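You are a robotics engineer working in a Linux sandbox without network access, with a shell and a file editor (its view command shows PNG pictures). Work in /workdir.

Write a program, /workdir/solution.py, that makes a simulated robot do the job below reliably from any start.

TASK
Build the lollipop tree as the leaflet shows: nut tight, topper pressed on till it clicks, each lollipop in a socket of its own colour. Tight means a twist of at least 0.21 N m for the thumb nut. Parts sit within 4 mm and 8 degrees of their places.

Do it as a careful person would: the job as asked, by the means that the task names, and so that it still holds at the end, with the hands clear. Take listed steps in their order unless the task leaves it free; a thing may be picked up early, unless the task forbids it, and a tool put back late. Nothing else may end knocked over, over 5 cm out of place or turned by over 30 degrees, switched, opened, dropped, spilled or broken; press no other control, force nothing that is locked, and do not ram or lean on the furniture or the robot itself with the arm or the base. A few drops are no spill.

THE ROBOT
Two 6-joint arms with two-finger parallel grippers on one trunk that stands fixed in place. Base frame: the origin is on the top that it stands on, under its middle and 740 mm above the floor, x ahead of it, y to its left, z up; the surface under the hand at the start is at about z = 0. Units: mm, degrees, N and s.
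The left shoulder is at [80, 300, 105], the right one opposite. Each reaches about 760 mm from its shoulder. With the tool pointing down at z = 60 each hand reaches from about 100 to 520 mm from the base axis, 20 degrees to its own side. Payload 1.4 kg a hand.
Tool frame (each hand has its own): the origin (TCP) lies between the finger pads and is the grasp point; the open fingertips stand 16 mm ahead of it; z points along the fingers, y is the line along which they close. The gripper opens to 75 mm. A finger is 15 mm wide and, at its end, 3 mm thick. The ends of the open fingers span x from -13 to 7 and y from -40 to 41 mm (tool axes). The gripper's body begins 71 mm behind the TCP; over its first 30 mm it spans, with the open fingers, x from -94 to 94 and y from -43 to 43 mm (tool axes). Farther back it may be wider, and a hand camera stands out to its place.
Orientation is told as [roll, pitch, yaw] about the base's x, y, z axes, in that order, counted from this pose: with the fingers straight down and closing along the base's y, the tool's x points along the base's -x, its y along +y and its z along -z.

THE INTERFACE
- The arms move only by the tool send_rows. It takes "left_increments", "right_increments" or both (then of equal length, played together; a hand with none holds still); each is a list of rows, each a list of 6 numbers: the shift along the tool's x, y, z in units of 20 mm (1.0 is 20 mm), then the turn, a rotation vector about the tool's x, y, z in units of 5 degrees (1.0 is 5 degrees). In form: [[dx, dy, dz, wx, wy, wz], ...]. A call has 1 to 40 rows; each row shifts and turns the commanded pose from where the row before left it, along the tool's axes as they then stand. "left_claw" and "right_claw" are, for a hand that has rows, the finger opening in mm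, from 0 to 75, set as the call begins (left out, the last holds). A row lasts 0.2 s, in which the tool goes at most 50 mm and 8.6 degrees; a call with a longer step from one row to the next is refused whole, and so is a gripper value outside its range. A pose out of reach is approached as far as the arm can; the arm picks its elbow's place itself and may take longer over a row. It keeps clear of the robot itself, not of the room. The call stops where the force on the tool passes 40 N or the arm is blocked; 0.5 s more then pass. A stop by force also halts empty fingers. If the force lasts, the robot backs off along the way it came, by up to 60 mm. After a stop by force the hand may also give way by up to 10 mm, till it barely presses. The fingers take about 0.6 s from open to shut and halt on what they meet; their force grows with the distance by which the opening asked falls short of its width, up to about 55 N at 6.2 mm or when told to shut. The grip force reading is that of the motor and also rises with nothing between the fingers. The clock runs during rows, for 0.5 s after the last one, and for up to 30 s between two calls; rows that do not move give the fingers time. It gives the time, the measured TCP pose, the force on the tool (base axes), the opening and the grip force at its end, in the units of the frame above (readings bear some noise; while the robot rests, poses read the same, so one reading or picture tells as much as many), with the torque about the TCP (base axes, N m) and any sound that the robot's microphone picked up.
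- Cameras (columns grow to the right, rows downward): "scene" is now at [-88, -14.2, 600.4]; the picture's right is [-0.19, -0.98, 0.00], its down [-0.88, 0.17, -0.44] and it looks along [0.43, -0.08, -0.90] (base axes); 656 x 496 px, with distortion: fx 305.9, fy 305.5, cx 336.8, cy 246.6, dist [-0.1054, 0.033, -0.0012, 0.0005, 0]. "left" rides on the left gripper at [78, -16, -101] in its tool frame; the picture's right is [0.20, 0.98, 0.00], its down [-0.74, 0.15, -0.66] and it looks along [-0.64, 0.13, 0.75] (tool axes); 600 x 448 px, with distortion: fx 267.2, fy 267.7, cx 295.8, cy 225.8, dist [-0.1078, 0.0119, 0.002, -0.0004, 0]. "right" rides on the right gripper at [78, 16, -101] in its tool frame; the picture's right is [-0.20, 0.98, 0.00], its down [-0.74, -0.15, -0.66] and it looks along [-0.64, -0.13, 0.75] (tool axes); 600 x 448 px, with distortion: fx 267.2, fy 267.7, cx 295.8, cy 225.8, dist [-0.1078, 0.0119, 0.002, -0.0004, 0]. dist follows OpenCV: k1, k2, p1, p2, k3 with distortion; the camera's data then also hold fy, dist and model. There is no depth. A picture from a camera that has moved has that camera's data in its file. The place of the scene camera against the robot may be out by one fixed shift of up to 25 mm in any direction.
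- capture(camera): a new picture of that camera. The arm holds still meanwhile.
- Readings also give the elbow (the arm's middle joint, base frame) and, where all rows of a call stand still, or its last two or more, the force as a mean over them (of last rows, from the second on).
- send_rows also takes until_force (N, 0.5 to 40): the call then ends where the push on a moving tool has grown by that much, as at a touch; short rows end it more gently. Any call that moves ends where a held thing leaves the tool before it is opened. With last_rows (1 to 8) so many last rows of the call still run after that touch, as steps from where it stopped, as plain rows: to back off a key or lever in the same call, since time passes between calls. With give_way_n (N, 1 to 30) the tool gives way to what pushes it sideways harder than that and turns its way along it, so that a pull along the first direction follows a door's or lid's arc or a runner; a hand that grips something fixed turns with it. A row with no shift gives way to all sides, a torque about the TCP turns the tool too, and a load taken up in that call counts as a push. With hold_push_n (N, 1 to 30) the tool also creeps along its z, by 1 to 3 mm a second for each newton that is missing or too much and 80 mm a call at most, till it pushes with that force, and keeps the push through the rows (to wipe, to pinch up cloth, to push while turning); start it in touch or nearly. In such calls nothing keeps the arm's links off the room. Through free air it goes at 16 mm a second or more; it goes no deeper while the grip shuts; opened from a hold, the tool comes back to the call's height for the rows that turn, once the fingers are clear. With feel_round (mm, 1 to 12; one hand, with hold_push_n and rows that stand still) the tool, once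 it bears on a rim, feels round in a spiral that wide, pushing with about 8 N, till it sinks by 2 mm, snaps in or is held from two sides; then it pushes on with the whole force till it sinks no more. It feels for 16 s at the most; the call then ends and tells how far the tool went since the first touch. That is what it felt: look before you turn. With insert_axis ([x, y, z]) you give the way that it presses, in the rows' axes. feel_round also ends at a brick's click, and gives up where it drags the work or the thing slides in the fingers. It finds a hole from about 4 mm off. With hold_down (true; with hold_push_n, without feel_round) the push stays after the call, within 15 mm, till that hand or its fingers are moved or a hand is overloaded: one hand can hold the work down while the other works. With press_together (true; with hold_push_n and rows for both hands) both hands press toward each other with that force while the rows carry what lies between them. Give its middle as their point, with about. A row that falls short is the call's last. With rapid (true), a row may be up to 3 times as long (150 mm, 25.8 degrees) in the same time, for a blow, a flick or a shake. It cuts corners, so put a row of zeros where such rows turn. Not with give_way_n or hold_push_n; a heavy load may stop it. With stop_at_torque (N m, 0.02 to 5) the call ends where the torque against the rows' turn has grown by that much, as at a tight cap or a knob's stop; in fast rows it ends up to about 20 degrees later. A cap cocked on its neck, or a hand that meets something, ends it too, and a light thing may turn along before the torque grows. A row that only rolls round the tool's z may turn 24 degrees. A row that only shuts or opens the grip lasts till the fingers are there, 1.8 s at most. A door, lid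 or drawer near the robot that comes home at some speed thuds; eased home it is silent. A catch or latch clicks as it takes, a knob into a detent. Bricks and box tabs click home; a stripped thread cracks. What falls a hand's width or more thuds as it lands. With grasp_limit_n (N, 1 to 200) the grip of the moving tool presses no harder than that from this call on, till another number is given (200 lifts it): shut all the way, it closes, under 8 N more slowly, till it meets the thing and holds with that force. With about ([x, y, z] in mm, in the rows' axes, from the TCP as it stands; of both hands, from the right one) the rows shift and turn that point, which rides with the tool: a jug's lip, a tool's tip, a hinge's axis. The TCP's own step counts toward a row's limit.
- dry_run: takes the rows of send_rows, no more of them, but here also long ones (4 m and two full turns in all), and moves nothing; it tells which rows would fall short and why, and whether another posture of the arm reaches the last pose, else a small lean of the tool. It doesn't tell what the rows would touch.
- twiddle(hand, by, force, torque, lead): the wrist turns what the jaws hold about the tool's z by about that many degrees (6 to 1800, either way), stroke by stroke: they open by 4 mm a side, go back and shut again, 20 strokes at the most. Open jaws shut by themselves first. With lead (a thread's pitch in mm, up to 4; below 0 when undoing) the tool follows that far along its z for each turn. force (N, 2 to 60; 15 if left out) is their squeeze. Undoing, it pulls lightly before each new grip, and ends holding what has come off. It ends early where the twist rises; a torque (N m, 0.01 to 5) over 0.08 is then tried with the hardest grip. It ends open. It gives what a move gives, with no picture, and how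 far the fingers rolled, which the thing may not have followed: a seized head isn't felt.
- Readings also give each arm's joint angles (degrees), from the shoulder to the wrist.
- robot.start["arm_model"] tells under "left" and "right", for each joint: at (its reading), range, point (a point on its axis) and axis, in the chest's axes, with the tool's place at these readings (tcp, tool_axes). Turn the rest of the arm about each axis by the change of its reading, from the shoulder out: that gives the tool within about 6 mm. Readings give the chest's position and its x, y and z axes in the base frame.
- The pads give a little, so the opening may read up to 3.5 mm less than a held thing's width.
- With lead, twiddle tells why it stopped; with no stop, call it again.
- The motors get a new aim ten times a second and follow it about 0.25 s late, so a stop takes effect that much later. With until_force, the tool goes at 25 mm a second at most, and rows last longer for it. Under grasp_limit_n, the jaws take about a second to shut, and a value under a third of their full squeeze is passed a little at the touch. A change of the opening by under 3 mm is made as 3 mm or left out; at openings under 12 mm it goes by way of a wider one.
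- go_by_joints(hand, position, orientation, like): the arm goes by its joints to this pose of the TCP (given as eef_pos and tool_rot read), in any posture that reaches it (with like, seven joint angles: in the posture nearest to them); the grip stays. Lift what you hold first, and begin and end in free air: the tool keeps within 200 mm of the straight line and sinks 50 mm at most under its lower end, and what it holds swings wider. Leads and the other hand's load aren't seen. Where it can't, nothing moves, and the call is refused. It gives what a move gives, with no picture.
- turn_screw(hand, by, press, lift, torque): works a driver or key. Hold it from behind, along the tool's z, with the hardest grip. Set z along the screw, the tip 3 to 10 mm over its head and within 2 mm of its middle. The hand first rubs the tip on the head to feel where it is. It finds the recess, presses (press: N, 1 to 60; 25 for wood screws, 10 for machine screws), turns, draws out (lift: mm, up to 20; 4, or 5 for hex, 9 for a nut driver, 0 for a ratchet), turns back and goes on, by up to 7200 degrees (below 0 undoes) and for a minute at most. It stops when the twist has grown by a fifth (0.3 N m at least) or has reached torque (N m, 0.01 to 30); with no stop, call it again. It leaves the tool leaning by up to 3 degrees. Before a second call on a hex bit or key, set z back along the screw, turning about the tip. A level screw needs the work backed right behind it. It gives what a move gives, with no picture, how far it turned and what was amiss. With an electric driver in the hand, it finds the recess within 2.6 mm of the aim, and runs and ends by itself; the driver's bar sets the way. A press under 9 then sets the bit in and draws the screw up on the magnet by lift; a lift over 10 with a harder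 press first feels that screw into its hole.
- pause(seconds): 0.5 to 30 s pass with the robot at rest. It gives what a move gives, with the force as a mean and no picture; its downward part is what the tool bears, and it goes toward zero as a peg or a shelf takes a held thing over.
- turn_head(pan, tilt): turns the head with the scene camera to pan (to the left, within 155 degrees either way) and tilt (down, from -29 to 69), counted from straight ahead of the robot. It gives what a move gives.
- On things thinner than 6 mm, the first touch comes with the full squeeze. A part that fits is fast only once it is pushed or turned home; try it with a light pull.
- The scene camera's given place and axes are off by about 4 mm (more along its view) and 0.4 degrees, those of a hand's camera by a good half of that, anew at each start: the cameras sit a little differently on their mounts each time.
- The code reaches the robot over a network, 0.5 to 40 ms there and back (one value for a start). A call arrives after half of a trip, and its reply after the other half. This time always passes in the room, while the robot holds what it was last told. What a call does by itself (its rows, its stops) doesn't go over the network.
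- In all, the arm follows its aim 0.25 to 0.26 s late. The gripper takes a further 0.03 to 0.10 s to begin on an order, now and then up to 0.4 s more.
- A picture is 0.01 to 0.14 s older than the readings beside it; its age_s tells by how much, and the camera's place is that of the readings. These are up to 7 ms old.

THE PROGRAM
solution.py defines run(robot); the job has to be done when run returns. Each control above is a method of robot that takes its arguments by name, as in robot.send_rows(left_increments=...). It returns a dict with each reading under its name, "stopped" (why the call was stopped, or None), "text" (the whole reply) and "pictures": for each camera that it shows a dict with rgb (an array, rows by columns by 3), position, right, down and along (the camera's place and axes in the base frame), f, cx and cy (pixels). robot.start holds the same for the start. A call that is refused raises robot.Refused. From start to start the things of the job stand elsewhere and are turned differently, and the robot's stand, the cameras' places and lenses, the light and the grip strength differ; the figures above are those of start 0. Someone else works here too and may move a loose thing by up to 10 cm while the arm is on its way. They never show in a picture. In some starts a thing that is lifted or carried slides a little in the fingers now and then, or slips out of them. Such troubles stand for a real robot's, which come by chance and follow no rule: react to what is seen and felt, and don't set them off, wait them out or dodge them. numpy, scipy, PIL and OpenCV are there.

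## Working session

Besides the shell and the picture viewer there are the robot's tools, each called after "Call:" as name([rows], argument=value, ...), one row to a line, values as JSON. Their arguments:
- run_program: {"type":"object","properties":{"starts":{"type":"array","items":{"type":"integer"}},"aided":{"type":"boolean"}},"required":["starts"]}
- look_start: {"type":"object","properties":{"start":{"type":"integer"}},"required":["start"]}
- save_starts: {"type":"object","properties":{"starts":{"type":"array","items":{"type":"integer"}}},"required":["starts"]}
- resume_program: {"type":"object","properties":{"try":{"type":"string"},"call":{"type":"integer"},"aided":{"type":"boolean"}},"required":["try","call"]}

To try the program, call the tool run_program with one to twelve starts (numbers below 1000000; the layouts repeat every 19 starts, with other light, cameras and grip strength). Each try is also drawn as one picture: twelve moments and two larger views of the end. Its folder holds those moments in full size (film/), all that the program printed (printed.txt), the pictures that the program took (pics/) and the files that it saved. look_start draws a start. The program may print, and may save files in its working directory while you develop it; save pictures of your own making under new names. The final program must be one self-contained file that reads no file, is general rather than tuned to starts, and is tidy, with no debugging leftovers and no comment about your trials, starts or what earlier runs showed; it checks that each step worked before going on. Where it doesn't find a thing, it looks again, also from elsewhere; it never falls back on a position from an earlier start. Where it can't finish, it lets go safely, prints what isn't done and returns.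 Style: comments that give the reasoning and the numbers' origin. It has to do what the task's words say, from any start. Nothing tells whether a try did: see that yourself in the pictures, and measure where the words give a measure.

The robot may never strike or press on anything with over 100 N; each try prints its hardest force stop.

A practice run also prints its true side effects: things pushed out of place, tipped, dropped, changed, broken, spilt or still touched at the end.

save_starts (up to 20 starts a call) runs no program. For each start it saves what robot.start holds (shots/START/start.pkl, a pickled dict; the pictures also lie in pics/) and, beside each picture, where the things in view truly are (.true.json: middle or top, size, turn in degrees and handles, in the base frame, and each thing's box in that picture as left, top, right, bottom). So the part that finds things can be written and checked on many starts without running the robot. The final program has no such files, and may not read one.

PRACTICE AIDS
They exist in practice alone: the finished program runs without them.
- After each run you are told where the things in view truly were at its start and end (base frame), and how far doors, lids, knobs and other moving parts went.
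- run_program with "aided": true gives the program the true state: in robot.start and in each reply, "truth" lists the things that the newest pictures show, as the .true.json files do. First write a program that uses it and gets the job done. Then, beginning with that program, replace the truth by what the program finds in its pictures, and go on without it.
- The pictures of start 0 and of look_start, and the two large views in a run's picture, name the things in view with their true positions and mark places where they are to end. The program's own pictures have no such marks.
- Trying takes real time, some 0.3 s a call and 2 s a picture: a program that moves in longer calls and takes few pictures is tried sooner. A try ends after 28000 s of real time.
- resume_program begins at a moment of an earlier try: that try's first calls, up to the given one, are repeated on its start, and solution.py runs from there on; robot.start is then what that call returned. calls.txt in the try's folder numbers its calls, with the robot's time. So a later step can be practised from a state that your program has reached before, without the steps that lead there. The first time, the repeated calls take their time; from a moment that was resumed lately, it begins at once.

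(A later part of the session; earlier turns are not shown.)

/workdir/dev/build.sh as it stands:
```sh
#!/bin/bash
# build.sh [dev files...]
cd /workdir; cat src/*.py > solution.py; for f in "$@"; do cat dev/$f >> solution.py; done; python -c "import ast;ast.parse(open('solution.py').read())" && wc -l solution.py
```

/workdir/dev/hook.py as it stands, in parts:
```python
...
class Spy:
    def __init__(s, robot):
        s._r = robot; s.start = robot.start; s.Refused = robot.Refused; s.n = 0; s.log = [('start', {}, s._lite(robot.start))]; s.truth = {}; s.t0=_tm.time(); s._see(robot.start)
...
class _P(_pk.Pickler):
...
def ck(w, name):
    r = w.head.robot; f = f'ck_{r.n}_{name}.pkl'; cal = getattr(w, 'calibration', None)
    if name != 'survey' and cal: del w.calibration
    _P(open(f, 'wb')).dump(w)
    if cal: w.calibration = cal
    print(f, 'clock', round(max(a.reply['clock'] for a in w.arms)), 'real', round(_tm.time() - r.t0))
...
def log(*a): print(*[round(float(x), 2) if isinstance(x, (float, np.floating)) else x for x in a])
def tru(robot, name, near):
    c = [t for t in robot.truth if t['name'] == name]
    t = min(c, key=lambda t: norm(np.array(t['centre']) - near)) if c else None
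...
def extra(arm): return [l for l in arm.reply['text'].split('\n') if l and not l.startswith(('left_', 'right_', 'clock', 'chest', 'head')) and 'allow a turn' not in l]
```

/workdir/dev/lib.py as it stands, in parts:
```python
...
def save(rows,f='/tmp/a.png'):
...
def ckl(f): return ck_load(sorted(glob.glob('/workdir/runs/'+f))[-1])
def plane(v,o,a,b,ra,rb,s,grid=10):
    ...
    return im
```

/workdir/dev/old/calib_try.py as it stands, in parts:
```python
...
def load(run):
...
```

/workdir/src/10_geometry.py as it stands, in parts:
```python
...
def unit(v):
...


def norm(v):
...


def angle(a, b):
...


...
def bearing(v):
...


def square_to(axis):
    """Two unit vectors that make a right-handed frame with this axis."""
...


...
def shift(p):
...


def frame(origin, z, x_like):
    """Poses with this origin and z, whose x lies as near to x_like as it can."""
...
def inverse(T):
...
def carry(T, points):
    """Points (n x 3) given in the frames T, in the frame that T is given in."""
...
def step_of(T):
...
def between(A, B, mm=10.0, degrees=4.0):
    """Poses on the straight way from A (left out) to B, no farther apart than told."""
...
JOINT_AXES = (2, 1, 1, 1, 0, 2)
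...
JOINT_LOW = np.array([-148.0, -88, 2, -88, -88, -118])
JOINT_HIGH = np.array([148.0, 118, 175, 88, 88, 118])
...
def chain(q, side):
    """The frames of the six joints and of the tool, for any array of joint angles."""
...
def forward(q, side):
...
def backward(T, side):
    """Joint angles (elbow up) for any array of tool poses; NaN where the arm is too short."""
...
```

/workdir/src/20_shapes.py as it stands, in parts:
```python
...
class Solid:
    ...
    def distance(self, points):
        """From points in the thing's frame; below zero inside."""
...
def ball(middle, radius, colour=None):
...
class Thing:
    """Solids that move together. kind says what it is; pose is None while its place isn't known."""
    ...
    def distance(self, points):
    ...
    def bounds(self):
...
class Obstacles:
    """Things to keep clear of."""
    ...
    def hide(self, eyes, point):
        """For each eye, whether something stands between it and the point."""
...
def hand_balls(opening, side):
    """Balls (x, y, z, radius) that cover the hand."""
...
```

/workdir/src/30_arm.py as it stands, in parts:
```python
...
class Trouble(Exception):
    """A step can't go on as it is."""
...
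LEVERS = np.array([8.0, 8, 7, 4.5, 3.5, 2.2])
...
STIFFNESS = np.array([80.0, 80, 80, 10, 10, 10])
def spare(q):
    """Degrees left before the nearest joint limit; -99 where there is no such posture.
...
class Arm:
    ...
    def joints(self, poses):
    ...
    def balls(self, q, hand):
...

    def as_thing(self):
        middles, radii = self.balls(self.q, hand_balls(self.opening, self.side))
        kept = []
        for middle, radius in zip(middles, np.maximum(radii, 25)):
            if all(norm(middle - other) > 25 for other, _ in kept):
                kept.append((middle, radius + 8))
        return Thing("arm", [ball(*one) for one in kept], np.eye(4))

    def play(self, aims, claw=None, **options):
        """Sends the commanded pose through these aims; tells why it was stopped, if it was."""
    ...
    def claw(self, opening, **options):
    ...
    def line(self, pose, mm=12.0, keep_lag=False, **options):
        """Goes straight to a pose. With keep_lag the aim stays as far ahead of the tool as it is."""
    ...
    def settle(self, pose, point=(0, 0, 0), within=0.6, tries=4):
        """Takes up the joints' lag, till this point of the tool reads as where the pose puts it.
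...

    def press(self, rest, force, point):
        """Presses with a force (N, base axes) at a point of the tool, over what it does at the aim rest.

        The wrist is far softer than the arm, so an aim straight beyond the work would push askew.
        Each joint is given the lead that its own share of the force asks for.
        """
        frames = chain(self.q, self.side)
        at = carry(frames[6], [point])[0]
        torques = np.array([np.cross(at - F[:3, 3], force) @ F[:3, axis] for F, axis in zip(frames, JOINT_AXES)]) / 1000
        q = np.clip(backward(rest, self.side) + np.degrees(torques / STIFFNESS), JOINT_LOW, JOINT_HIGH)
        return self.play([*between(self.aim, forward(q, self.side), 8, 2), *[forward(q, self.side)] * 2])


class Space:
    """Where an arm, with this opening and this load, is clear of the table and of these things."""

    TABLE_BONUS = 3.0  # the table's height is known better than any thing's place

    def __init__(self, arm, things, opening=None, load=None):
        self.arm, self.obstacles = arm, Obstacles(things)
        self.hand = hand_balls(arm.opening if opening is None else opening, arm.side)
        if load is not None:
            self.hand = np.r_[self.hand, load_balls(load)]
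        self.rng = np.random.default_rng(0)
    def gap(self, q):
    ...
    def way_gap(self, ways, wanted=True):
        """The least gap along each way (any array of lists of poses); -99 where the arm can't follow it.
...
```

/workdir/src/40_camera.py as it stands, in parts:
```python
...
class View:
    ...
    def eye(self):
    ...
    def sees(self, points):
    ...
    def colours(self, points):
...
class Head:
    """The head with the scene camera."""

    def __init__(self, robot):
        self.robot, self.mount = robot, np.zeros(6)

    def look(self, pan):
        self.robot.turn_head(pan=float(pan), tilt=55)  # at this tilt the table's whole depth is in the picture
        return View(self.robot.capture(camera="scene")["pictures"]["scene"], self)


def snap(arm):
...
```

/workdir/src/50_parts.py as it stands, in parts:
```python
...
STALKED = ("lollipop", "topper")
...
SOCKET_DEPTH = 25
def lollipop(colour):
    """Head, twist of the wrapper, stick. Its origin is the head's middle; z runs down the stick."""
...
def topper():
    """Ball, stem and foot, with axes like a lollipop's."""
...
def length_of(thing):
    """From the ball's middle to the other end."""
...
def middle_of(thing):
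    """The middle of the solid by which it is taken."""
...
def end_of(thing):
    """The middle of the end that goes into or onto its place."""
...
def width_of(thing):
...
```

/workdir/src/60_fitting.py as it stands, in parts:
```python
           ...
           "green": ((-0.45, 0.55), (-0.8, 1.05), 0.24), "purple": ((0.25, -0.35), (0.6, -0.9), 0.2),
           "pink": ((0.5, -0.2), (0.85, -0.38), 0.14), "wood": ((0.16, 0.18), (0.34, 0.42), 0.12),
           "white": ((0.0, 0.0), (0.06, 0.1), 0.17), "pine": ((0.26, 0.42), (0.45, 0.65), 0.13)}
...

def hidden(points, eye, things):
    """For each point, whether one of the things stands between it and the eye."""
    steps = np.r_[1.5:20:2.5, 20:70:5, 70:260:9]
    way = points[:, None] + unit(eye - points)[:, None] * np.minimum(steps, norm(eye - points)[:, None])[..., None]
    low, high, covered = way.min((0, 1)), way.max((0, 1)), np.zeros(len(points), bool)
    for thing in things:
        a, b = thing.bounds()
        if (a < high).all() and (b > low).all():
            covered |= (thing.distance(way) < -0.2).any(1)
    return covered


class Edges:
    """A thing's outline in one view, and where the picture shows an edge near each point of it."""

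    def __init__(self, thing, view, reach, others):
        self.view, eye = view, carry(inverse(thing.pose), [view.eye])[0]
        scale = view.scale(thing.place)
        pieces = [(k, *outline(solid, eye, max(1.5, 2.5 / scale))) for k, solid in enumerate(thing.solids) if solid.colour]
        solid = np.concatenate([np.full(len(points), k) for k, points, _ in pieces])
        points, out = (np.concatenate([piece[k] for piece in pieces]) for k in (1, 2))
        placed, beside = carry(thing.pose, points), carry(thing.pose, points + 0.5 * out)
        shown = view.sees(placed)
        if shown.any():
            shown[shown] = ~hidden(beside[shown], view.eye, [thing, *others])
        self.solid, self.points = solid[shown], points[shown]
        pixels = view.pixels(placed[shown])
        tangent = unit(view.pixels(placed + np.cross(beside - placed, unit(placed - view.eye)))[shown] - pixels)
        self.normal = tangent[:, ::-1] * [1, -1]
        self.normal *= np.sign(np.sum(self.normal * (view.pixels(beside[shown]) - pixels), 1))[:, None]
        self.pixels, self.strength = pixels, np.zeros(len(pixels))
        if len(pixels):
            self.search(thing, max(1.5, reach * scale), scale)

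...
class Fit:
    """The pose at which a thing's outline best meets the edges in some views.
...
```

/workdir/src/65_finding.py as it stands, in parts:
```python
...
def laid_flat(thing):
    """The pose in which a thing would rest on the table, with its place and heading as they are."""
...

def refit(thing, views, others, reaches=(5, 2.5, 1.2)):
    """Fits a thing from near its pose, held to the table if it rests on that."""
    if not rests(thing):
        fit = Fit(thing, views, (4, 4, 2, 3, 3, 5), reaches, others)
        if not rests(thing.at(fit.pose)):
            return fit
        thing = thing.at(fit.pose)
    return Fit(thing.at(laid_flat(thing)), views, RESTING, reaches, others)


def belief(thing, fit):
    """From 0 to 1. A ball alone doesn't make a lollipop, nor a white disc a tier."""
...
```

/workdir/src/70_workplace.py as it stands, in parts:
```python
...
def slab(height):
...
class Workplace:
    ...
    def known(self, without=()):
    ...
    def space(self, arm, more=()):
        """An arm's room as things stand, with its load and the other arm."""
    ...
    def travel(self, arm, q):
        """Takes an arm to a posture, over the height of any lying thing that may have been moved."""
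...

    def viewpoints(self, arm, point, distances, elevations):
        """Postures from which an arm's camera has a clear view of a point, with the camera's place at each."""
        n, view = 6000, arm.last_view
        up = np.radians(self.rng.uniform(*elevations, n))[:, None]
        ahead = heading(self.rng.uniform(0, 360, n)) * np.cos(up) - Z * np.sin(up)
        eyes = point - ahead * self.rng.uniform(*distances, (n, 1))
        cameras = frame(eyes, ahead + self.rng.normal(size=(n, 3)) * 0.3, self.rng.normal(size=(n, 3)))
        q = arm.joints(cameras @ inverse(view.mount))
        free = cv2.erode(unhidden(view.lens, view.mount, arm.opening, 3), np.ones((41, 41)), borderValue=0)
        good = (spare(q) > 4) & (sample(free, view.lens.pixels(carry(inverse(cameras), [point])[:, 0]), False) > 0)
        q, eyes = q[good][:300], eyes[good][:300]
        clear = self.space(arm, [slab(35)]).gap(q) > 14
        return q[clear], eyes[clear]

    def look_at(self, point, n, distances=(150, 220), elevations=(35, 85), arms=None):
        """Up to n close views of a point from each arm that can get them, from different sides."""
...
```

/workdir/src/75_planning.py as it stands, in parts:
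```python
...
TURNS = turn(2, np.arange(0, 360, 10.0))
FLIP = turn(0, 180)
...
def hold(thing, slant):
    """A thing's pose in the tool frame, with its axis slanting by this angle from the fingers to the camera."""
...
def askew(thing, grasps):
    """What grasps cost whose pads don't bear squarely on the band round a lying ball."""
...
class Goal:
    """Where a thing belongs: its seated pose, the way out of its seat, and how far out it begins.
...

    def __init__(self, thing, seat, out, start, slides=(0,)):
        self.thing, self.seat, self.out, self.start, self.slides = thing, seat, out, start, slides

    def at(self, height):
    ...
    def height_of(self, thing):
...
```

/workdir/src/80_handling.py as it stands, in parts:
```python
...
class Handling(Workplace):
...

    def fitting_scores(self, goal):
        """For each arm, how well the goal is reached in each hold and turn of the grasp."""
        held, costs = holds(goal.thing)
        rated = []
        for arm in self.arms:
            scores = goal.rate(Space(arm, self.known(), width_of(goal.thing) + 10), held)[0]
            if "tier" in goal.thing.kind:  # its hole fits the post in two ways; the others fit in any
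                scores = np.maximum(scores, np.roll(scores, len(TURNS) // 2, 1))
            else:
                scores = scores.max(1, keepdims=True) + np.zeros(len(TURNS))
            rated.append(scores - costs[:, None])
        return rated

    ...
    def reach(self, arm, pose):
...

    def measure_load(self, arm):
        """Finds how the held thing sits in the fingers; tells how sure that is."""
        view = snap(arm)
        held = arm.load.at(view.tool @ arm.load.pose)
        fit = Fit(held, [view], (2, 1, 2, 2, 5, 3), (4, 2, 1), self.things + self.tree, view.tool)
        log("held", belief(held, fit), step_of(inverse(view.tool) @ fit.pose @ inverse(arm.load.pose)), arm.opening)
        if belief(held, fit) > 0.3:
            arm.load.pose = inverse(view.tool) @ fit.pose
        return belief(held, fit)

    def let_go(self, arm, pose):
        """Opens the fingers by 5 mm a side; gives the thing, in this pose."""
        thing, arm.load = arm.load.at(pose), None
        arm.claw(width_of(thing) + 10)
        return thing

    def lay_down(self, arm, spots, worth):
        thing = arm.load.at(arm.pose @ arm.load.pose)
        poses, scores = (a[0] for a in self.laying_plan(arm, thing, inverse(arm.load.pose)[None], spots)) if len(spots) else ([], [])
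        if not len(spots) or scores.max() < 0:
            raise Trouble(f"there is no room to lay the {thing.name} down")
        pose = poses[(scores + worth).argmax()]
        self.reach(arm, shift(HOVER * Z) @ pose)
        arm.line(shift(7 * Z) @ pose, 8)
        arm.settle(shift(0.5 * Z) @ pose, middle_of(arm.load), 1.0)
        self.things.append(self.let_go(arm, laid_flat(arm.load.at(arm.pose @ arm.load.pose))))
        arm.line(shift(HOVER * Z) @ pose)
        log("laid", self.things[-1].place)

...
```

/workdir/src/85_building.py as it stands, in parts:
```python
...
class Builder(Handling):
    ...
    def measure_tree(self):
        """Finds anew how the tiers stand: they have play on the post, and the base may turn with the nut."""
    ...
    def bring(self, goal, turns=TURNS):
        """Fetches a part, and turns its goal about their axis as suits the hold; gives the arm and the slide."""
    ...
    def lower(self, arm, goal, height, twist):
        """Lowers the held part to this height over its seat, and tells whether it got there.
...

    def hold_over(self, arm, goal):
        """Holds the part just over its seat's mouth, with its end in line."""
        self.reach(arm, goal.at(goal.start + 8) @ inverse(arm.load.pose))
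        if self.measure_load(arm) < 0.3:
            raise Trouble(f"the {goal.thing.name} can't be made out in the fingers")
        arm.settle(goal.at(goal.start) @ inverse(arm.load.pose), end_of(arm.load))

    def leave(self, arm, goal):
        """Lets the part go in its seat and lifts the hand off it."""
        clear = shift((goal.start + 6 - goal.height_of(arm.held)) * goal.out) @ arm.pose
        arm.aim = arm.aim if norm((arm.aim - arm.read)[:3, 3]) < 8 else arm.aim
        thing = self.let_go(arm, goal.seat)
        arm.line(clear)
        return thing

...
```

View /tmp/a.png

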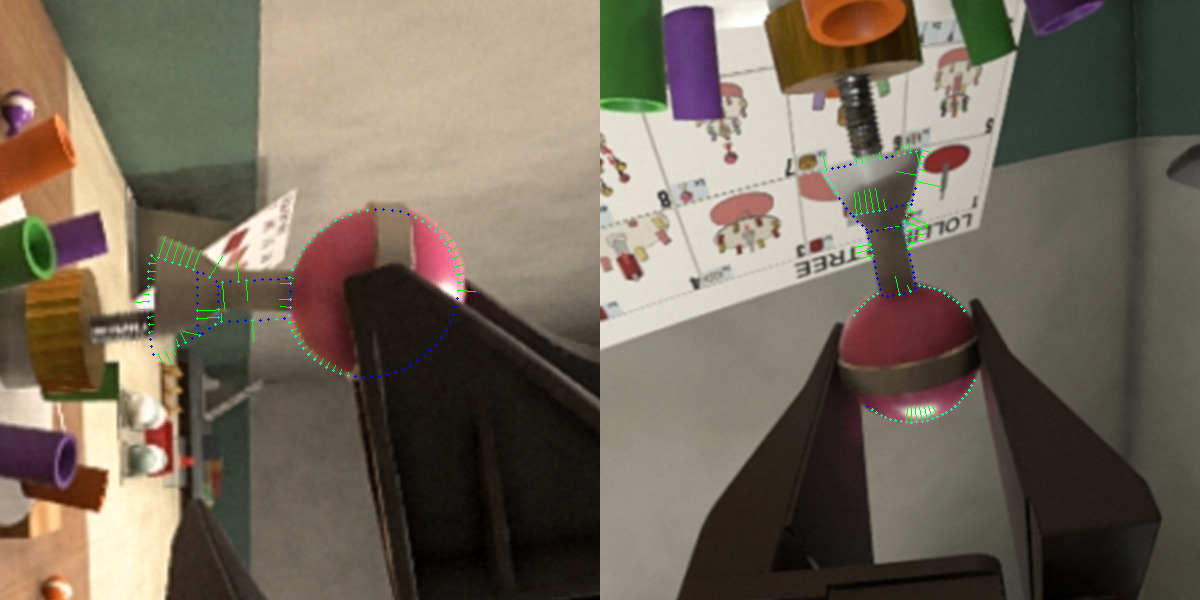

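```bash
cd /workdir; cat > dev/sub.py <<'E'
def sub(f,a,b):
    f='/workdir/src/'+[x for x in __import__('os').listdir('/workdir/src') if x.startswith(f)][0]
    s=open(f).read(); assert s.count(a)==1,(f,a,s.count(a)); open(f,'w').write(s.replace(a,b))
def cut(f,a,b,new):
    "replace from the start of a up to the start of b (None: the end)"
    f='/workdir/src/'+[x for x in __import__('os').listdir('/workdir/src') if x.startswith(f)][0]
    s=open(f).read(); assert s.count(a)==1,(f,a,s.count(a)); i=s.index(a); j=s.index(b,i+1) if b else len(s); open(f,'w').write(s[:i]+new+s[j:])
E
python - <<'E'
exec(open('/workdir/dev/sub.py').read())
sub('60','"pink": ((0.5, -0.2), (0.85, -0.38), 0.14)','"pink": ((0.5, -0.24), (0.85, -0.26), 0.18)')
sub('65','''def refit(thing, views''','''def fit_stalk(thing, views, others):
    """The pose of a lollipop or the topper that is known to a few millimetres and 30 degrees, and how sure it is.

    On the tree a white stalk shows against white, lighter or darker. So the ball is placed by its
    colour, and the stalk is then swung about it till both its sides lie on edges of any kind.
    """
    fit = Fit(Thing("ball", thing.solids[:1], thing.pose), views, (3, 3, 3, 1, 1, 1), (6, 2.5, 1.2), others)
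    place, axis = fit.pose[:3, 3], thing.axis
    along = np.linspace(thing.solids[0].skin + 4, length_of(thing) - 1, 24)
    radius = -np.min([solid.distance(Z * along[:, None] + 30 * X) for solid in thing.solids[1:]], 0)[:, None] + 30
    shown = [~hidden(place + axis * along[:, None], view.eye, others) for view in views]
    for step, n, width in ((1.0, 30, 1.2), (0.2, 9, 0.6)):  # degrees, steps to either side, mm to either side of an edge
        swings = np.tan(np.radians(step * (np.indices((2 * n + 1,) * 2).reshape(2, -1).T - n)))
        directions, edges = unit(axis + swings @ np.array(square_to(axis))), 0
        for view, free in zip(views, shown):
            middles, across = place + directions[:, None] * along[:, None], unit(np.cross(directions, place - view.eye))[:, None]
            sides = [np.clip(norm(np.log((view.colours(middles + side * across * (radius - width)) + 6)
                                         / (view.colours(middles + side * across * (radius + width)) + 6))) / 0.3, 0, 1)
                     for side in (-1, 1)]
            edges = edges + ((np.minimum(*sides) + np.mean(sides, 0)) / 2 * free * view.sees(middles)).sum(1)
        edges = edges / max(np.sum(shown), 12)
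        # What the views leave open stays as it was known.
        scores = edges - 0.03 * np.log1p((angle(directions, thing.axis) / 2) ** 2)
        weights = np.maximum(scores - scores.max() + 0.02, 0) * (angle(directions, directions[scores.argmax()]) < 2)
        axis = unit(weights @ directions)
    return frame(place, axis, thing.pose[:3, 0]), min(fit.quality / 0.7, edges[scores.argmax()])


def refit(thing, views''')
sub('30','''    def as_thing(self):
        middles, radii = self.balls(self.q, hand_balls(self.opening, self.side))
''','''    def as_seen(self):
        return Thing("arm", [ball(*one) for one in zip(*self.balls(self.q, hand_balls(self.opening, self.side)))], np.eye(4))

    def as_thing(self, q=None):
        """The arm in a few balls, with room to spare."""
        middles, radii = self.balls(self.q if q is None else q, hand_balls(self.opening, self.side))
''')
cut('80','    def measure_load','    def let_go','''    def measure_load(self, arm, views):
        """Finds how the held thing sits in the fingers; tells how sure that is."""
        held, others = arm.held, self.things + self.tree
        if held.kind in STALKED:
            pose, sure = fit_stalk(held, views, others + [arm.as_seen()] * (len(views) > 1))
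        else:
            fit = Fit(held, views, (2, 1, 2, 2, 4, 3), (4, 2, 1), others, arm.pose)
            pose, sure = fit.pose, belief(held, fit)
        log("held", sure, (inverse(arm.pose) @ pose - arm.load.pose)[:3, 3], step_of(inverse(arm.pose) @ pose @ inverse(arm.load.pose))[3:], arm.opening)
        if sure > 0.3:
            arm.load.pose = inverse(arm.pose) @ pose
        return sure

''')
sub('80','self.measure_load(arm)\n','self.measure_load(arm, [snap(arm)])\n')
sub('80','thing = arm.load.at(arm.pose @ arm.load.pose)\n','thing = arm.held\n')
sub('80','laid_flat(arm.load.at(arm.pose @ arm.load.pose))','laid_flat(arm.held)')
sub('70','''    def viewpoints(self, arm, point, distances, elevations):
        """Postures from which an arm's camera has a clear view of a point, with the camera's place at each."""
        n, view = 6000, arm.last_view''','''    def viewpoints(self, arm, point, distances, elevations, more=()):
        """Postures from which an arm's camera looks at a point, with the camera's place at each."""
        n, view = 20000, arm.last_view''')
sub('70','''        q, eyes = q[good][:300], eyes[good][:300]
        clear = self.space(arm, [slab(35)]).gap(q) > 14''','''        q, eyes = q[good][:500], eyes[good][:500]
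        clear = self.space(arm, [slab(35), *more]).gap(q) > 14''')
cut('85','    def hold_over','    def leave','''    def watch(self, arm, goal):
        """Puts the free hand's camera where it sees the held part's end from the side; gives that arm, or None."""
        other, end = self.arms[arm is self.arms[0]], end_of(arm.held)
        seated = arm.as_thing(arm.joints(goal.seat @ inverse(arm.load.pose)))
        q, eyes = self.viewpoints(other, end, (130, 280), (5, 70), [seated, arm.held])
        blocking = Obstacles(self.things + self.tree + [arm.as_seen()])
        shown = sum(~blocking.hide(eyes, end + goal.out * up) * worth for up, worth in ((-3, 1), (15, 1), (35, 0.5)))
        # The holding hand's own camera can't tell how the stalk swings about the line of the grip.
        scores = shown / 2.5 * np.abs(unit(eyes - end) @ arm.pose[:3, 1]) * np.sqrt(150 / norm(eyes - end))
        for k in np.argsort(-scores)[:3]:
            try:
                if scores[k] > 0.2:
                    self.travel(other, q[k])
                    log("watch", len(q), scores[k], eyes[k] - end)
                    return other
            except Trouble:
                continue
        return None

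    def views_of(self, arms, mark):
        """New views by these arms, each moved so that it shows a mark on the tree just where that is known to be.

        What is measured in them is then free of the cameras' own errors, which reach a millimetre or two.
        """
        views = [snap(arm) if arm else self.head.look(bearing(mark.place)) for arm in arms]
        tier = min((thing for thing in self.tree if "tier" in thing.kind), key=lambda tier: abs(mark.place[2] - tier.place[2] - 15))
        hands = [thing for arm in self.arms if arm.load for thing in (arm.held, arm.as_seen())]
        for view in views:
            others = [thing for thing in self.tree + hands if thing is not tier and thing is not mark]
            whole = Fit(tier, [view], (2, 2, 1, 0.3, 0.3, 1), (4, 2), others)
            close = Fit(mark.at(whole.pose @ inverse(tier.pose) @ mark.pose), [view], (1, 1, 1, 0.1, 0.1, 0.1), (2, 1), others)
            off, ray = middle_of(mark.at(close.pose)) - middle_of(mark), unit(middle_of(mark) - view.eye)
            log(" view", belief(tier, whole), close.quality, off - ray * (off @ ray))
            if belief(tier, whole) < 0.2 and whole.count[2:].sum() > 60:
                raise Trouble("the tree isn't where it was")
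            view.pose = shift(ray * (off @ ray) - off) @ view.pose
        return views

    def hold_over(self, arm, goal, mark):
        """Holds a lollipop or the topper with its end just over its place; gives the arms that see it there."""
        self.reach(arm, goal.at(goal.start + 4) @ inverse(arm.load.pose))
        watchers = [arm, self.watch(arm, goal)]
        for _ in range(4):
            if self.measure_load(arm, self.views_of(watchers, mark)) < 0.3:
                raise Trouble(f"the {goal.thing.name} can't be made out in the fingers")
            off = carry(inverse(goal.seat), [end_of(arm.held)])[0, :2]
            log(" off", off)
            dump(self, "over", arm, goal, mark, watchers)
            if norm(off) < 0.7 and angle(arm.held.axis, -goal.out) < 2:
                break
            arm.settle(goal.at(goal.start) @ inverse(arm.load.pose), end_of(arm.load), 0.4)
        return watchers

''')
E
cat >> dev/hook.py <<'E'
def dump(w, name, *a):
    w.dev = a; r = w.head.robot; cal = w.__dict__.pop('calibration', None); _P(open(f'ck_{r.n}_{name}.pkl', 'wb')).dump(w)
E
echo 017_start1/ck_323_tight.pkl > dev/resume.txt; cat > dev/e7.py <<'E'
def experiment(robot, w):
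    b = w.tree[0]
    goal = Goal(topper(), b.pose @ shift((134 + 52.3) * Z) @ FLIP, Z, 22)
    arm, _ = w.bring(goal); ws = w.hold_over(arm, goal, w.tree[-1]); w.goal = goal; w.arm = arm; w.ws = ws; ck(w, 'hover')
    log(w.lower(arm, goal, 8, 15)); w.measure_load(arm, w.views_of(ws, w.tree[-1])); log(step_of(inverse(goal.seat) @ arm.held.pose)); ck(w, 'on')
    rest = forward(arm.joints(goal.at(goal.height_of(arm.held)) @ inverse(arm.load.pose)), arm.side)
    for f in (3, 6, 9):
        s = arm.press(rest, -f * Z, arm.load.place); log(f, s, step_of(inverse(goal.seat) @ arm.held.pose), arm.force, extra(arm))
        if extra(arm): break
    w.measure_load(arm, w.views_of(ws, w.tree[-1])); log(step_of(inverse(goal.seat) @ arm.held.pose)); ck(w, 'pressed')
E
dev/build.sh hook.py e7.py
```

```text
2091 solution.py
```

Call:
resume_program(try="017_start1", call=323, aided=true)

```text
start 1: the program ran to its end; ended at 672 s after 31 calls; force stops 0; side effects: lt topper is still touched; picture: runs/019_start1/film.png
truly, at the start (base frame, mm): short sleeve middle [444.0, -15.0, 11.0], turned 132.0 degrees; long sleeve middle [458.0, 39.0, 23.0], turned 174.0 degrees; large tier middle [302.0, 40.0, 15.0], turned -90.0 degrees; small tier middle [279.0, -363.0, 15.0], turned -2.0 degrees; red lollipop middle [222.0, 326.0, 9.0], turned 124.0 degrees; yellow lollipop middle [107.0, -451.0, 9.0], turned 173.0 degrees; red lollipop middle [450.0, -247.0, 9.0], turned -73.0 degrees; yellow lollipop middle [150.0, 66.0, 9.0], turned 105.0 degrees; red lollipop middle [451.0, -640.0, 9.0], turned -72.0 degrees; yellow lollipop middle [394.0, -340.0, 9.0], turned 62.0 degrees; red lollipop middle [319.0, 321.0, 9.0], turned 34.0 degrees; yellow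 lollipop middle [135.0, 175.0, 9.0], turned -46.0 degrees; green lollipop middle [296.0, -662.0, 9.0], turned -81.0 degrees; purple lollipop middle [453.0, 279.0, 9.0], turned 6.0 degrees; orange lollipop middle [144.0, -558.0, 9.0], turned 52.0 degrees; green lollipop middle [475.0, 141.0, 9.0], turned -67.0 degrees
truly, at the end (base frame, mm): large tier middle [310.0, -174.0, 59.0], turned -102.0 degrees; small tier middle [310.0, -175.0, 120.0], turned -101.0 degrees; red lollipop middle [222.0, 326.0, 9.0], turned 124.0 degrees; yellow lollipop middle [107.0, -451.0, 9.0], turned 173.0 degrees; red lollipop middle [450.0, -247.0, 9.0], turned -73.0 degrees; yellow lollipop middle [150.0, 66.0, 9.0], turned 105.0 degrees; red lollipop middle [451.0, -640.0, 9.0], turned -72.0 degrees; yellow lollipop middle [394.0, -340.0, 9.0], turned 62.0 degrees; red lollipop middle [319.0, 321.0, 9.0], turned 34.0 degrees; yellow lollipop middle [135.0, 175.0, 9.0], turned -46.0 degrees; purple lollipop middle [453.0, 279.0, 9.0], turned 6.0 degrees; orange lollipop middle [144.0, -558.0, 9.0], turned 52.0 degrees; green lollipop middle [475.0, 141.0, 9.0], turned -67.0 degrees; purple lollipop middle [523.0, -528.0, 9.0], turned 89.0 degrees; orange lollipop middle [188.0, -236.0, 9.0], turned -14.0 degrees; thumb nut middle [310.0, -175.0, 128.0], turned -127.0 degrees
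seen topper 1.0 [ 0.4  0.9 -0. ]
shut 37.8 51.1 [ 0.5 -1.5 -3.3  0.5 -0.1  0.5] [-1.2  0.5 -0.4]
held 0.8 [ 2.5 -0.1 -1.2] [-0.5 -0.9  1.4] 37.8
bring topper right 20.0 0.0 70.23
watch 96 0.99 [-64.2 113.7  39.6]
 view 0.0 0.0 [0. 0. 0.]
 view 0.69 0.94 [-0.2  1.  -1.7]
held 0.33 [-2.3  1.1  2.6] [ 0.4  0.8 -1.1] 37.8
 off [ 4.3 -1.3]
 view 0.0 0.0 [0. 0. 0.]
 view 0.72 0.95 [-0.1  1.  -1.7]
held 0.37 [-0.5 -0.3  0.3] [ 0.1  0.5 -0.2] 37.8
 off [0.1 0.2]
ck_345_hover.pkl clock 661 real 70
lower 8 0 [-0.  -0.4 -4.2 -0.2  0.8 -0.3] [-0.8 -0.6  1.7]
lower 8 1.5 [-0.  -0.4 -1.  -0.2  0.5 -0.4] [-0.8  0.6  0.1]
True
 view 0.0 0.0 [0. 0. 0.]
 view 0.69 0.88 [ 0.1  1.1 -1.7]
held 0.43 [-0.3 -0.3 -0.2] [-0.1  0.5  0.3] 37.8
[-0.1 -0.1 -9.3  0.2  0.  -0.4]
ck_349_on.pkl clock 667 real 87
3 None [-0.5  0.4 -5.2 -0.1 -0.4  0. ] [ 0.2 -0.2  1.6] []
6 None [-0.8 -0.4 -3.9 -0.1 -0.6 -0.4] [-0.4  1.1  4.6] []
9 None [-1.2 -0.6 -2.8 -0.3 -1.  -0.4] [ 1.  -1.6  7.8] []
 view 0.0 0.0 [0. 0. 0.]
 view 0.69 0.92 [ 0.1  1.2 -1.8]
held 0.48 [-5.2  0.  -1.2] [-0.9 -1.8  3. ] 37.8
[-0.7 -0.6 -8.1  2.4  1.4 -0.3]
ck_354_pressed.pkl clock 672 real 104
```

```bash
cd /workdir; python - <<'E'
exec(open('/workdir/dev/sub.py').read())
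cut('60','def hidden(points','class Edges','''def hidden(points, view, things):
    """For each point, whether one of the things stands between it and the camera. Its own arm is in view.free."""
    steps, rays = np.r_[1.5:20:2.5, 20:70:5, 70:260:9], view.eye - points
    way = points[:, None] + unit(rays)[:, None] * np.minimum(steps, norm(rays)[:, None])[..., None]
    low, high, covered = way.min((0, 1)), way.max((0, 1)), np.zeros(len(points), bool)
    for thing in things:
        a, b = thing.bounds()
        if thing.name != view.owner.name and (a < high).all() and (b > low).all():
            covered |= (thing.distance(way) < -0.2).any(1)
    return covered


''')
sub('60','hidden(beside[shown], view.eye, [thing, *others])','hidden(beside[shown], view, [thing, *others])')
sub('65','along[:, None], view.eye, others)','along[:, None], view, others)')
sub('40','''    """The head with the scene camera."""
''','''    """The head with the scene camera."""

    name = "scene"
''')
sub('30','''        return Thing("arm", [ball(*one) for one in zip(*self.balls(self.q, hand_balls(self.opening, self.side)))], np.eye(4))''','''        middles, radii = self.balls(self.q, hand_balls(self.opening, self.side))
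        return Thing("arm", list(map(ball, middles, radii)), np.eye(4), name=self.name)''')
sub('80','others + [arm.as_seen()] * (len(views) > 1))','others + [arm.as_seen()])')
cut('30','    def press(self','\n\nclass Space','''    def lead(self, q, force, points):
        """By how much each joint's aim has to lead to press with a force (N, base axes) at points.

        The wrist is far softer than the arm, so an aim straight beyond the work would push askew.
        """
        torques = [np.sum(np.cross(points - F[..., :3, 3], force) * F[..., :3, axis], -1)
                   for F, axis in zip(chain(q, self.side), JOINT_AXES)]
        return np.degrees(np.stack(torques, -1) / 1000 / STIFFNESS)

    def press(self, rest, force, point):
        """Presses with a force at a point of the tool, over what it does with the aim rest."""
        q = backward(rest, self.side) + self.lead(self.q, force, carry(self.read, [point])[0])
        aim = forward(np.clip(q, JOINT_LOW, JOINT_HIGH), self.side)
        return self.play([*between(self.aim, aim, 8, 2), aim, aim])
''')
E
cat > /tmp/t.py <<'E'
exec(open('/workdir/dev/lib.py').read())
w=ckl('019_start1/ck_345_hover*'); arm=w.arm
import io,contextlib
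arm,goal,mark,ws=ckl('019_start1/ck_345_over*').dev
for p in ((305,-180),(320,-80),(320,20),(310,125),(305,235)):
  for arm in w.arms:
    seat=shift((*p,194))@FLIP; sl=np.arange(-50,51,5); held=np.array([hold(topper(),s) for s in sl])
    G=seat@TURNS@inverse(held)[:,None]; ways=shift(np.array([-8,0,45])[:,None]*Z)@G[:,:,None]
    gap=Space(arm,w.room,52).way_gap(ways); q=arm.joints(G); d=arm.lead(q,-25*Z,seat[:3,3])
    lead=norm(forward(q+d,arm.side)[...,:3,3]-forward(q,arm.side)[...,:3,3]); over=np.maximum(q+d-JOINT_HIGH,JOINT_LOW-q-d).max(-1)
    c=np.where(gap>3,lead+5*np.maximum(over,0),999); k=np.unravel_index(c.argmin(),c.shape)
    print(p,arm.name,sl[k[0]],lead[k].round(),over[k].round(),q[k].round(),d[k].round())
E
python /tmp/t.py
```

```text
(305, -180) left 45 167.0 -18.0 [-68.  33.  52.  51. -21. -21.] [ 0.  9.  7. 19.  5. -0.]
(305, -180) right 20 50.0 -9.0 [ 24.  -4.  91.  75. -10. -23.] [ 0.  5.  5.  4.  2. -0.]
(320, -80) left 30 113.0 -9.0 [-58.  26.  56.  66. -10. -16.] [ 0.  8.  6. 13.  2. -0.]
(320, -80) right 20 62.0 -9.0 [39. 10. 77. 74. -5. -9.] [ 0.  6.  5.  5.  1. -0.]
(320, 20) left 25 80.0 -7.0 [-51.  14.  71.  73. -18. -38.] [ 0.  6.  5.  8.  3. -0.]
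(320, 20) right 25 86.0 -8.0 [49. 22. 63. 71. -6. -8.] [ 0.  7.  5.  8.  2. -0.]
(310, 125) left 20 60.0 -7.0 [-38.   0.  87.  75. -14. -36.] [0. 5. 5. 6. 2. 0.]
(310, 125) right 50 129.0 -12.0 [ 48.  33.  53.  65. -44. -48.] [ 0.  8.  6. 11. 12. -1.]
(305, 235) left 20 55.0 -6.0 [-12. -11.  97.  76.  11.  36.] [ 0.  4.  5.  6. -2. -0.]
(305, 235) right -50 nan nan [nan nan nan nan nan nan] [ 0. nan nan nan nan nan]
```

```bash
cd /workdir; python - <<'E'
exec(open('/workdir/dev/sub.py').read())
sub('85','''        arm.aim = arm.aim if norm((arm.aim - arm.read)[:3, 3]) < 8 else arm.aim
        thing = self.let_go(arm, goal.seat)
''','''        pose = goal.at(goal.height_of(arm.held))
        arm.line(arm.pose)  # it stops pressing first, so that the hand doesn't jump as it opens
        thing = self.let_go(arm, pose)
''')
open('/workdir/src/85_building.py','a').write('''
    def press_plan(self, thing):
        """The arm and the grasp on the topper's ball in which pressing it down bends the wrist least."""
        grasps = (thing.pose @ TURNS @ inverse(np.array([hold(thing, slant) for slant in range(-30, 51, 5)]))[:, None]).reshape(-1, 4, 4)
        plans = []
        for arm in self.arms:
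            gaps = Space(arm, self.known([thing]), width_of(thing) + self.PLAY).way_gap(shift([-8 * Z, 0 * Z, 40 * Z]) @ grasps[:, None])
            q = arm.joints(grasps)
            lead = arm.lead(q, -30 * Z, thing.place)
            costs = np.where((gaps > 4) & (spare(q + lead) > 0), norm(lead * LEVERS), np.inf)
            plans.append((costs.min(), arm, grasps[costs.argmin()]))
        cost, arm, grasp = min(plans, key=lambda plan: plan[0])
        if np.isinf(cost):
            raise Trouble("no hand can press on the topper")
        return arm, grasp
''')
E
echo 019_start1/ck_349_on.pkl > dev/resume.txt; cat > dev/e7.py <<'E'
def experiment(robot, w):
    arm, goal = w.arm, w.goal
    t = w.leave(arm, goal); w.tree.append(t); snap(w.arms[0]); print([t for t in robot.truth if 'top' in t['name']])
    arm, g = w.press_plan(t); arm.claw(width_of(t) + w.PLAY); w.reach(arm, shift(40 * Z) @ g); snap(arm)
    arm.line(g); p = carry(inverse(g), [t.place])[0]; arm.settle(g, p); arm.claw(0); log(arm.name, arm.opening, arm.q); w.g = g; ck(w, 'above')
    rest = arm.aim
    for f in range(3, 37, 3):
        s = arm.press(rest, -f * Z, p); log(f, s, carry(arm.pose, [p])[0] - t.place, arm.force, extra(arm))
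        if extra(arm): break
    arm.line(arm.pose, 8); log(carry(arm.pose, [p])[0] - t.place, arm.force)
    arm.claw(width_of(t) + w.PLAY); arm.line(shift(40 * Z) @ g); w.look_at(t.place - 40 * Z, 1, (130, 200), (0, 30)); ck(w, 'pressed')
    print([t for t in robot.truth if 'top' in t['name']])
E
dev/build.sh hook.py e7.py
```

```text
2115 solution.py
```

Call:
resume_program(try="019_start1", call=349, aided=true)

```text
start 1: the program ran to its end; ended at 714 s after 27 calls; force stops 0; side effects: none; picture: runs/020_start1/film.png
truly, at the start (base frame, mm): short sleeve middle [444.0, -15.0, 11.0], turned 132.0 degrees; long sleeve middle [458.0, 39.0, 23.0], turned 174.0 degrees; large tier middle [302.0, 40.0, 15.0], turned -90.0 degrees; small tier middle [279.0, -363.0, 15.0], turned -2.0 degrees; red lollipop middle [222.0, 326.0, 9.0], turned 124.0 degrees; yellow lollipop middle [107.0, -451.0, 9.0], turned 173.0 degrees; red lollipop middle [450.0, -247.0, 9.0], turned -73.0 degrees; yellow lollipop middle [150.0, 66.0, 9.0], turned 105.0 degrees; red lollipop middle [451.0, -640.0, 9.0], turned -72.0 degrees; yellow lollipop middle [394.0, -340.0, 9.0], turned 62.0 degrees; red lollipop middle [319.0, 321.0, 9.0], turned 34.0 degrees; yellow lollipop middle [135.0, 175.0, 9.0], turned -46.0 degrees; green lollipop middle [296.0, -662.0, 9.0], turned -81.0 degrees; purple lollipop middle [453.0, 279.0, 9.0], turned 6.0 degrees; orange lollipop middle [144.0, -558.0, 9.0], turned 52.0 degrees; green lollipop middle [475.0, 141.0, 9.0], turned -67.0 degrees
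truly, at the end (base frame, mm): long sleeve middle [311.0, -175.0, 82.0], turned 140.0 degrees; large tier middle [310.0, -174.0, 59.0], turned -102.0 degrees; small tier middle [310.0, -175.0, 120.0], turned -101.0 degrees; red lollipop middle [222.0, 326.0, 9.0], turned 124.0 degrees; yellow lollipop middle [107.0, -451.0, 9.0], turned 173.0 degrees; red lollipop middle [450.0, -247.0, 9.0], turned -73.0 degrees; yellow lollipop middle [150.0, 66.0, 9.0], turned 105.0 degrees; red lollipop middle [451.0, -640.0, 9.0], turned -72.0 degrees; yellow lollipop middle [394.0, -340.0, 9.0], turned 62.0 degrees; red lollipop middle [319.0, 321.0, 9.0], turned 34.0 degrees; yellow lollipop middle [135.0, 175.0, 9.0], turned -46.0 degrees; green lollipop middle [296.0, -662.0, 9.0], turned -81.0 degrees; purple lollipop middle [453.0, 279.0, 9.0], turned 6.0 degrees; orange lollipop middle [144.0, -558.0, 9.0], turned 52.0 degrees; green lollipop middle [475.0, 141.0, 9.0], turned -67.0 degrees; purple lollipop middle [523.0, -528.0, 9.0], turned 89.0 degrees
[{'name': 'pink topper', 'centre': [310.0, -175.0, 179.0], 'size': [40.0, 40.0, 72.0], 'yaw': -117.0, 'tilt': 0, 'foot_top_z': [143.0, 215.0]}]
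right 37.8 [27.3 -4.3 91.2 75.6  8.5 29.3]
ck_360_above.pkl clock 687 real 28
3 None [ 0.3 -0.6 -0.3] [1.1 1.3 4. ] []
6 None [ 0.1 -0.3 -0.6] [0.  0.8 6.3] []
9 None [ 0.1 -0.8 -0.9] [0.  0.  7.1] []
12 None [-0.1 -0.6 -1.2] [-1.4  0.7  9.9] []
15 None [-0.1 -0.7 -1.4] [ 0.1  0.7 14.1] []
18 None [-1.1 -0.8 -2. ] [-1.  -0.6 15.3] []
21 None [-0.8 -0.9 -2.9] [ 0.2  0.5 19.2] ['heard: snap']
[ 0.2 -0.2 -1.6] [0.2 2.3 1.5]
ck_376_pressed.pkl clock 714 real 67
[]
```

```bash
cd /workdir; cat > /tmp/t.py <<'E'
exec(open('/workdir/dev/lib.py').read())
R=[]
w0=ckl('020_start1/ck_360*'); w=ckl('020_start1/ck_376*'); p=w.tree[0].place+155*Z
for v in (w0.arms[0].last_view,w.arms[0].last_view,w.arms[1].last_view):
    R.append(plane(v,w.tree[0].place,unit(np.cross(Z,v.eye-p)),Z,(-28,28),(115,220),7,5)); print(v.eye-p)
save([R])
E
python /tmp/t.py
```

```text
[-62.56 115.71  46.32]
[ -0.13 188.69  51.16]
[-122.47 -124.36   90.77]
```

View /tmp/a.png

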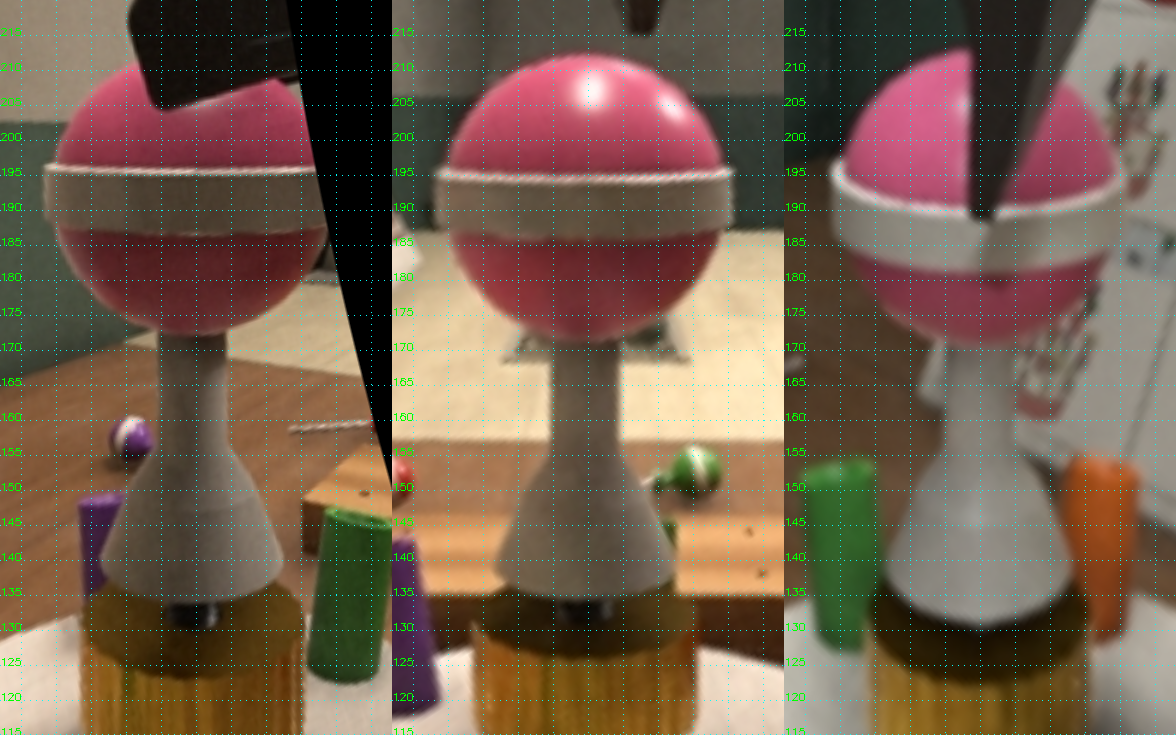

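View /workdir/runs/020_start1/film.png

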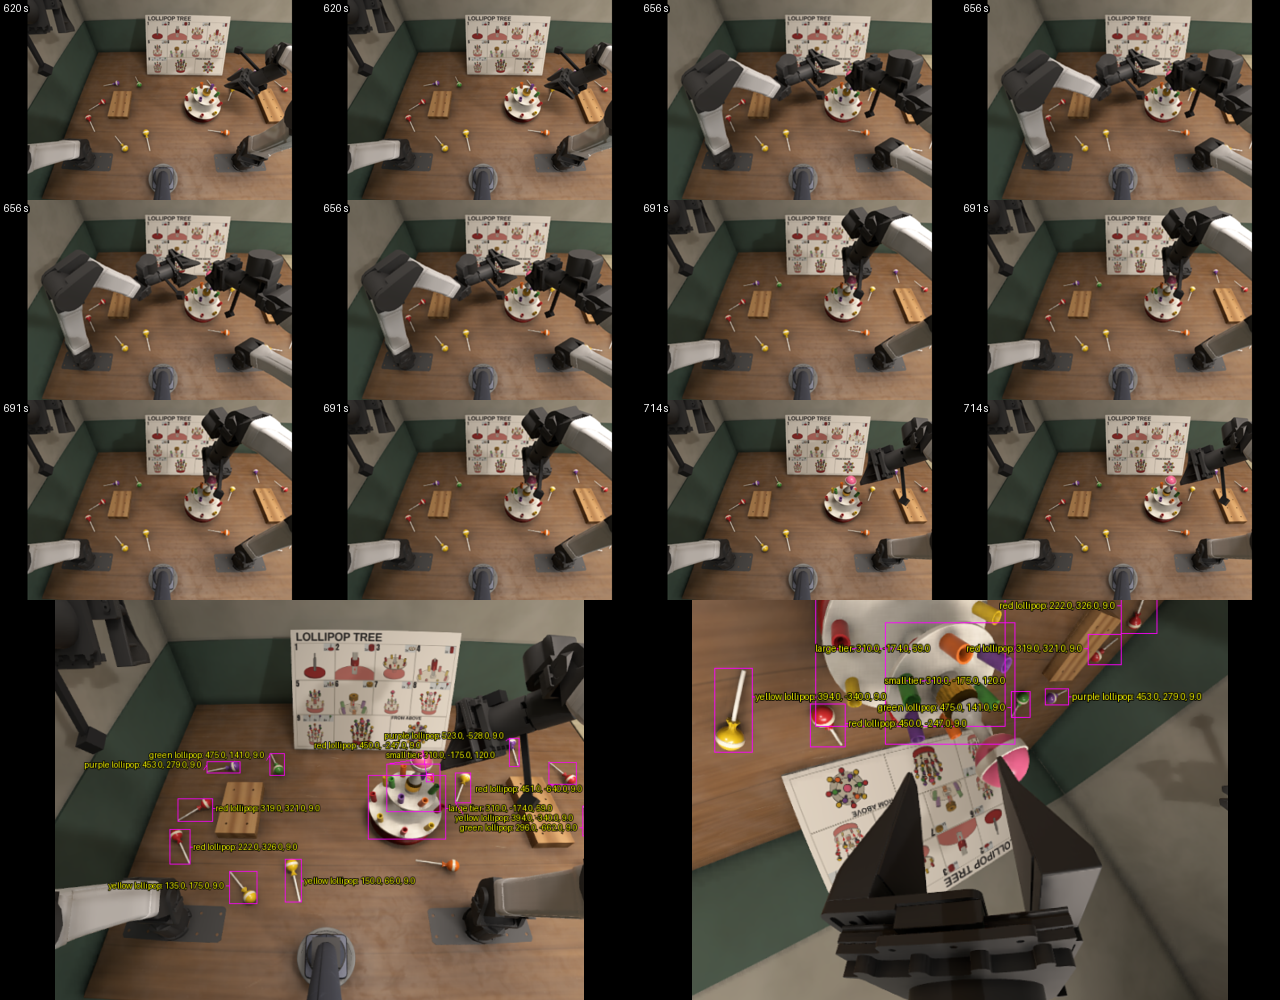

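```bash
cd /workdir; python - <<'E'
exec(open('/workdir/dev/sub.py').read())
sub('80','''    def fitting_scores(self, goal):''','''    def fitting_scores(self, goal, more=()):''')
sub('80','''Space(arm, self.known(), width_of(goal.thing) + 10), held)[0]''','''Space(arm, self.known() + list(more), width_of(goal.thing) + 10), held)[0]''')
sub('75','''    def __init__(self, thing, seat, out, start, slides=(0,)):
        self.thing, self.seat, self.out, self.start, self.slides = thing, seat, out, start, slides
''','''    def __init__(self, thing, seat, start, slides=(0,), mark=None):
        self.thing, self.seat, self.start, self.slides, self.mark = thing, seat, start, slides, mark
        self.out = seat[:3, 2] * (-1 if thing.kind in STALKED else 1)
''')
sub('85','def hold_over(self, arm, goal, mark):','def hold_over(self, arm, goal):')
sub('85','self.views_of(watchers, mark)','self.views_of(watchers, goal.mark)')
sub('85','arm, goal, mark, watchers)','arm, goal, watchers)')
open('/workdir/src/85_building.py','a').write('''
    def socket_goals(self, tier):
        """The goals of a tier's lollipops, in an order in which none is walled in by the others."""
        goals, order = [], []
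        for socket in tier.solids[2:]:
            thing = lollipop(socket.colour)
            seat = tier.pose @ socket.pose @ shift(Z * (length_of(thing) - SOCKET_DEPTH / 2)) @ FLIP
            goals.append(Goal(thing, seat, SOCKET_DEPTH + 6, mark=Thing("socket", [socket], tier.pose)))
        while goals:  # the one that is easiest to reach with all the others in place comes last
            ease = [np.maximum(self.fitting_scores(goal, [g.thing.at(g.seat) for g in goals if g is not goal]), 0).sum()
                    for goal in goals]
            log("ease", np.array(ease))
            order.insert(0, goals.pop(np.argmax(ease)))
        return order

    def plant(self, goal):
        arm, _ = self.bring(goal)
        watchers = self.hold_over(arm, goal)
        if self.lower(arm, goal, SOCKET_DEPTH - 9, 0):
            self.lower(arm, goal, 0, 0)
        self.measure_load(arm, self.views_of(watchers, goal.mark))
        dump(self, "in", arm, goal, watchers)
        log("in", step_of(inverse(goal.seat) @ arm.held.pose), carry(inverse(goal.seat), [end_of(arm.held)])[0, :2])
        self.tree.append(self.leave(arm, goal))
        views = self.views_of(watchers, goal.mark)
        pose, sure = fit_stalk(goal.thing.at(goal.seat), views, self.tree[:-1] + [arm.as_seen()])
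        log("left", sure, step_of(inverse(goal.seat) @ pose), tru(arm.robot, goal.thing.name, pose[:3, 3]))
        dump(self, "left", arm, goal, watchers)
''')
E
echo 020_start1/ck_360_above.pkl > dev/resume.txt; cat > dev/e7.py <<'E'
def experiment(robot, w):
    arm, g, t = w.arms[1], w.g, w.tree[-1]; p = carry(inverse(g), [t.place])[0]
    rest = arm.aim
    for f in (10, 18, 21, 24, 30, 36, 0, -6, 0):
        s = arm.press(rest, -f * Z, p); log(f, s, carry(arm.pose, [p])[0] - t.place, arm.force, extra(arm))
        if s: break
    arm.claw(width_of(t) + w.PLAY); arm.line(shift(40 * Z) @ g); w.measure_tree(); print([t for t in robot.truth if 'top' in t['name']])
    t0 = _tm.time(); w.goals = w.socket_goals(next(t for t in w.tree if t.kind == 'large tier')); log('order', _tm.time() - t0); ck(w, 'goals')
    for i in range(3):
        w.plant(w.goals.pop(0)); ck(w, 'planted')
E
dev/build.sh hook.py e7.py
```

```text
2142 solution.py
```

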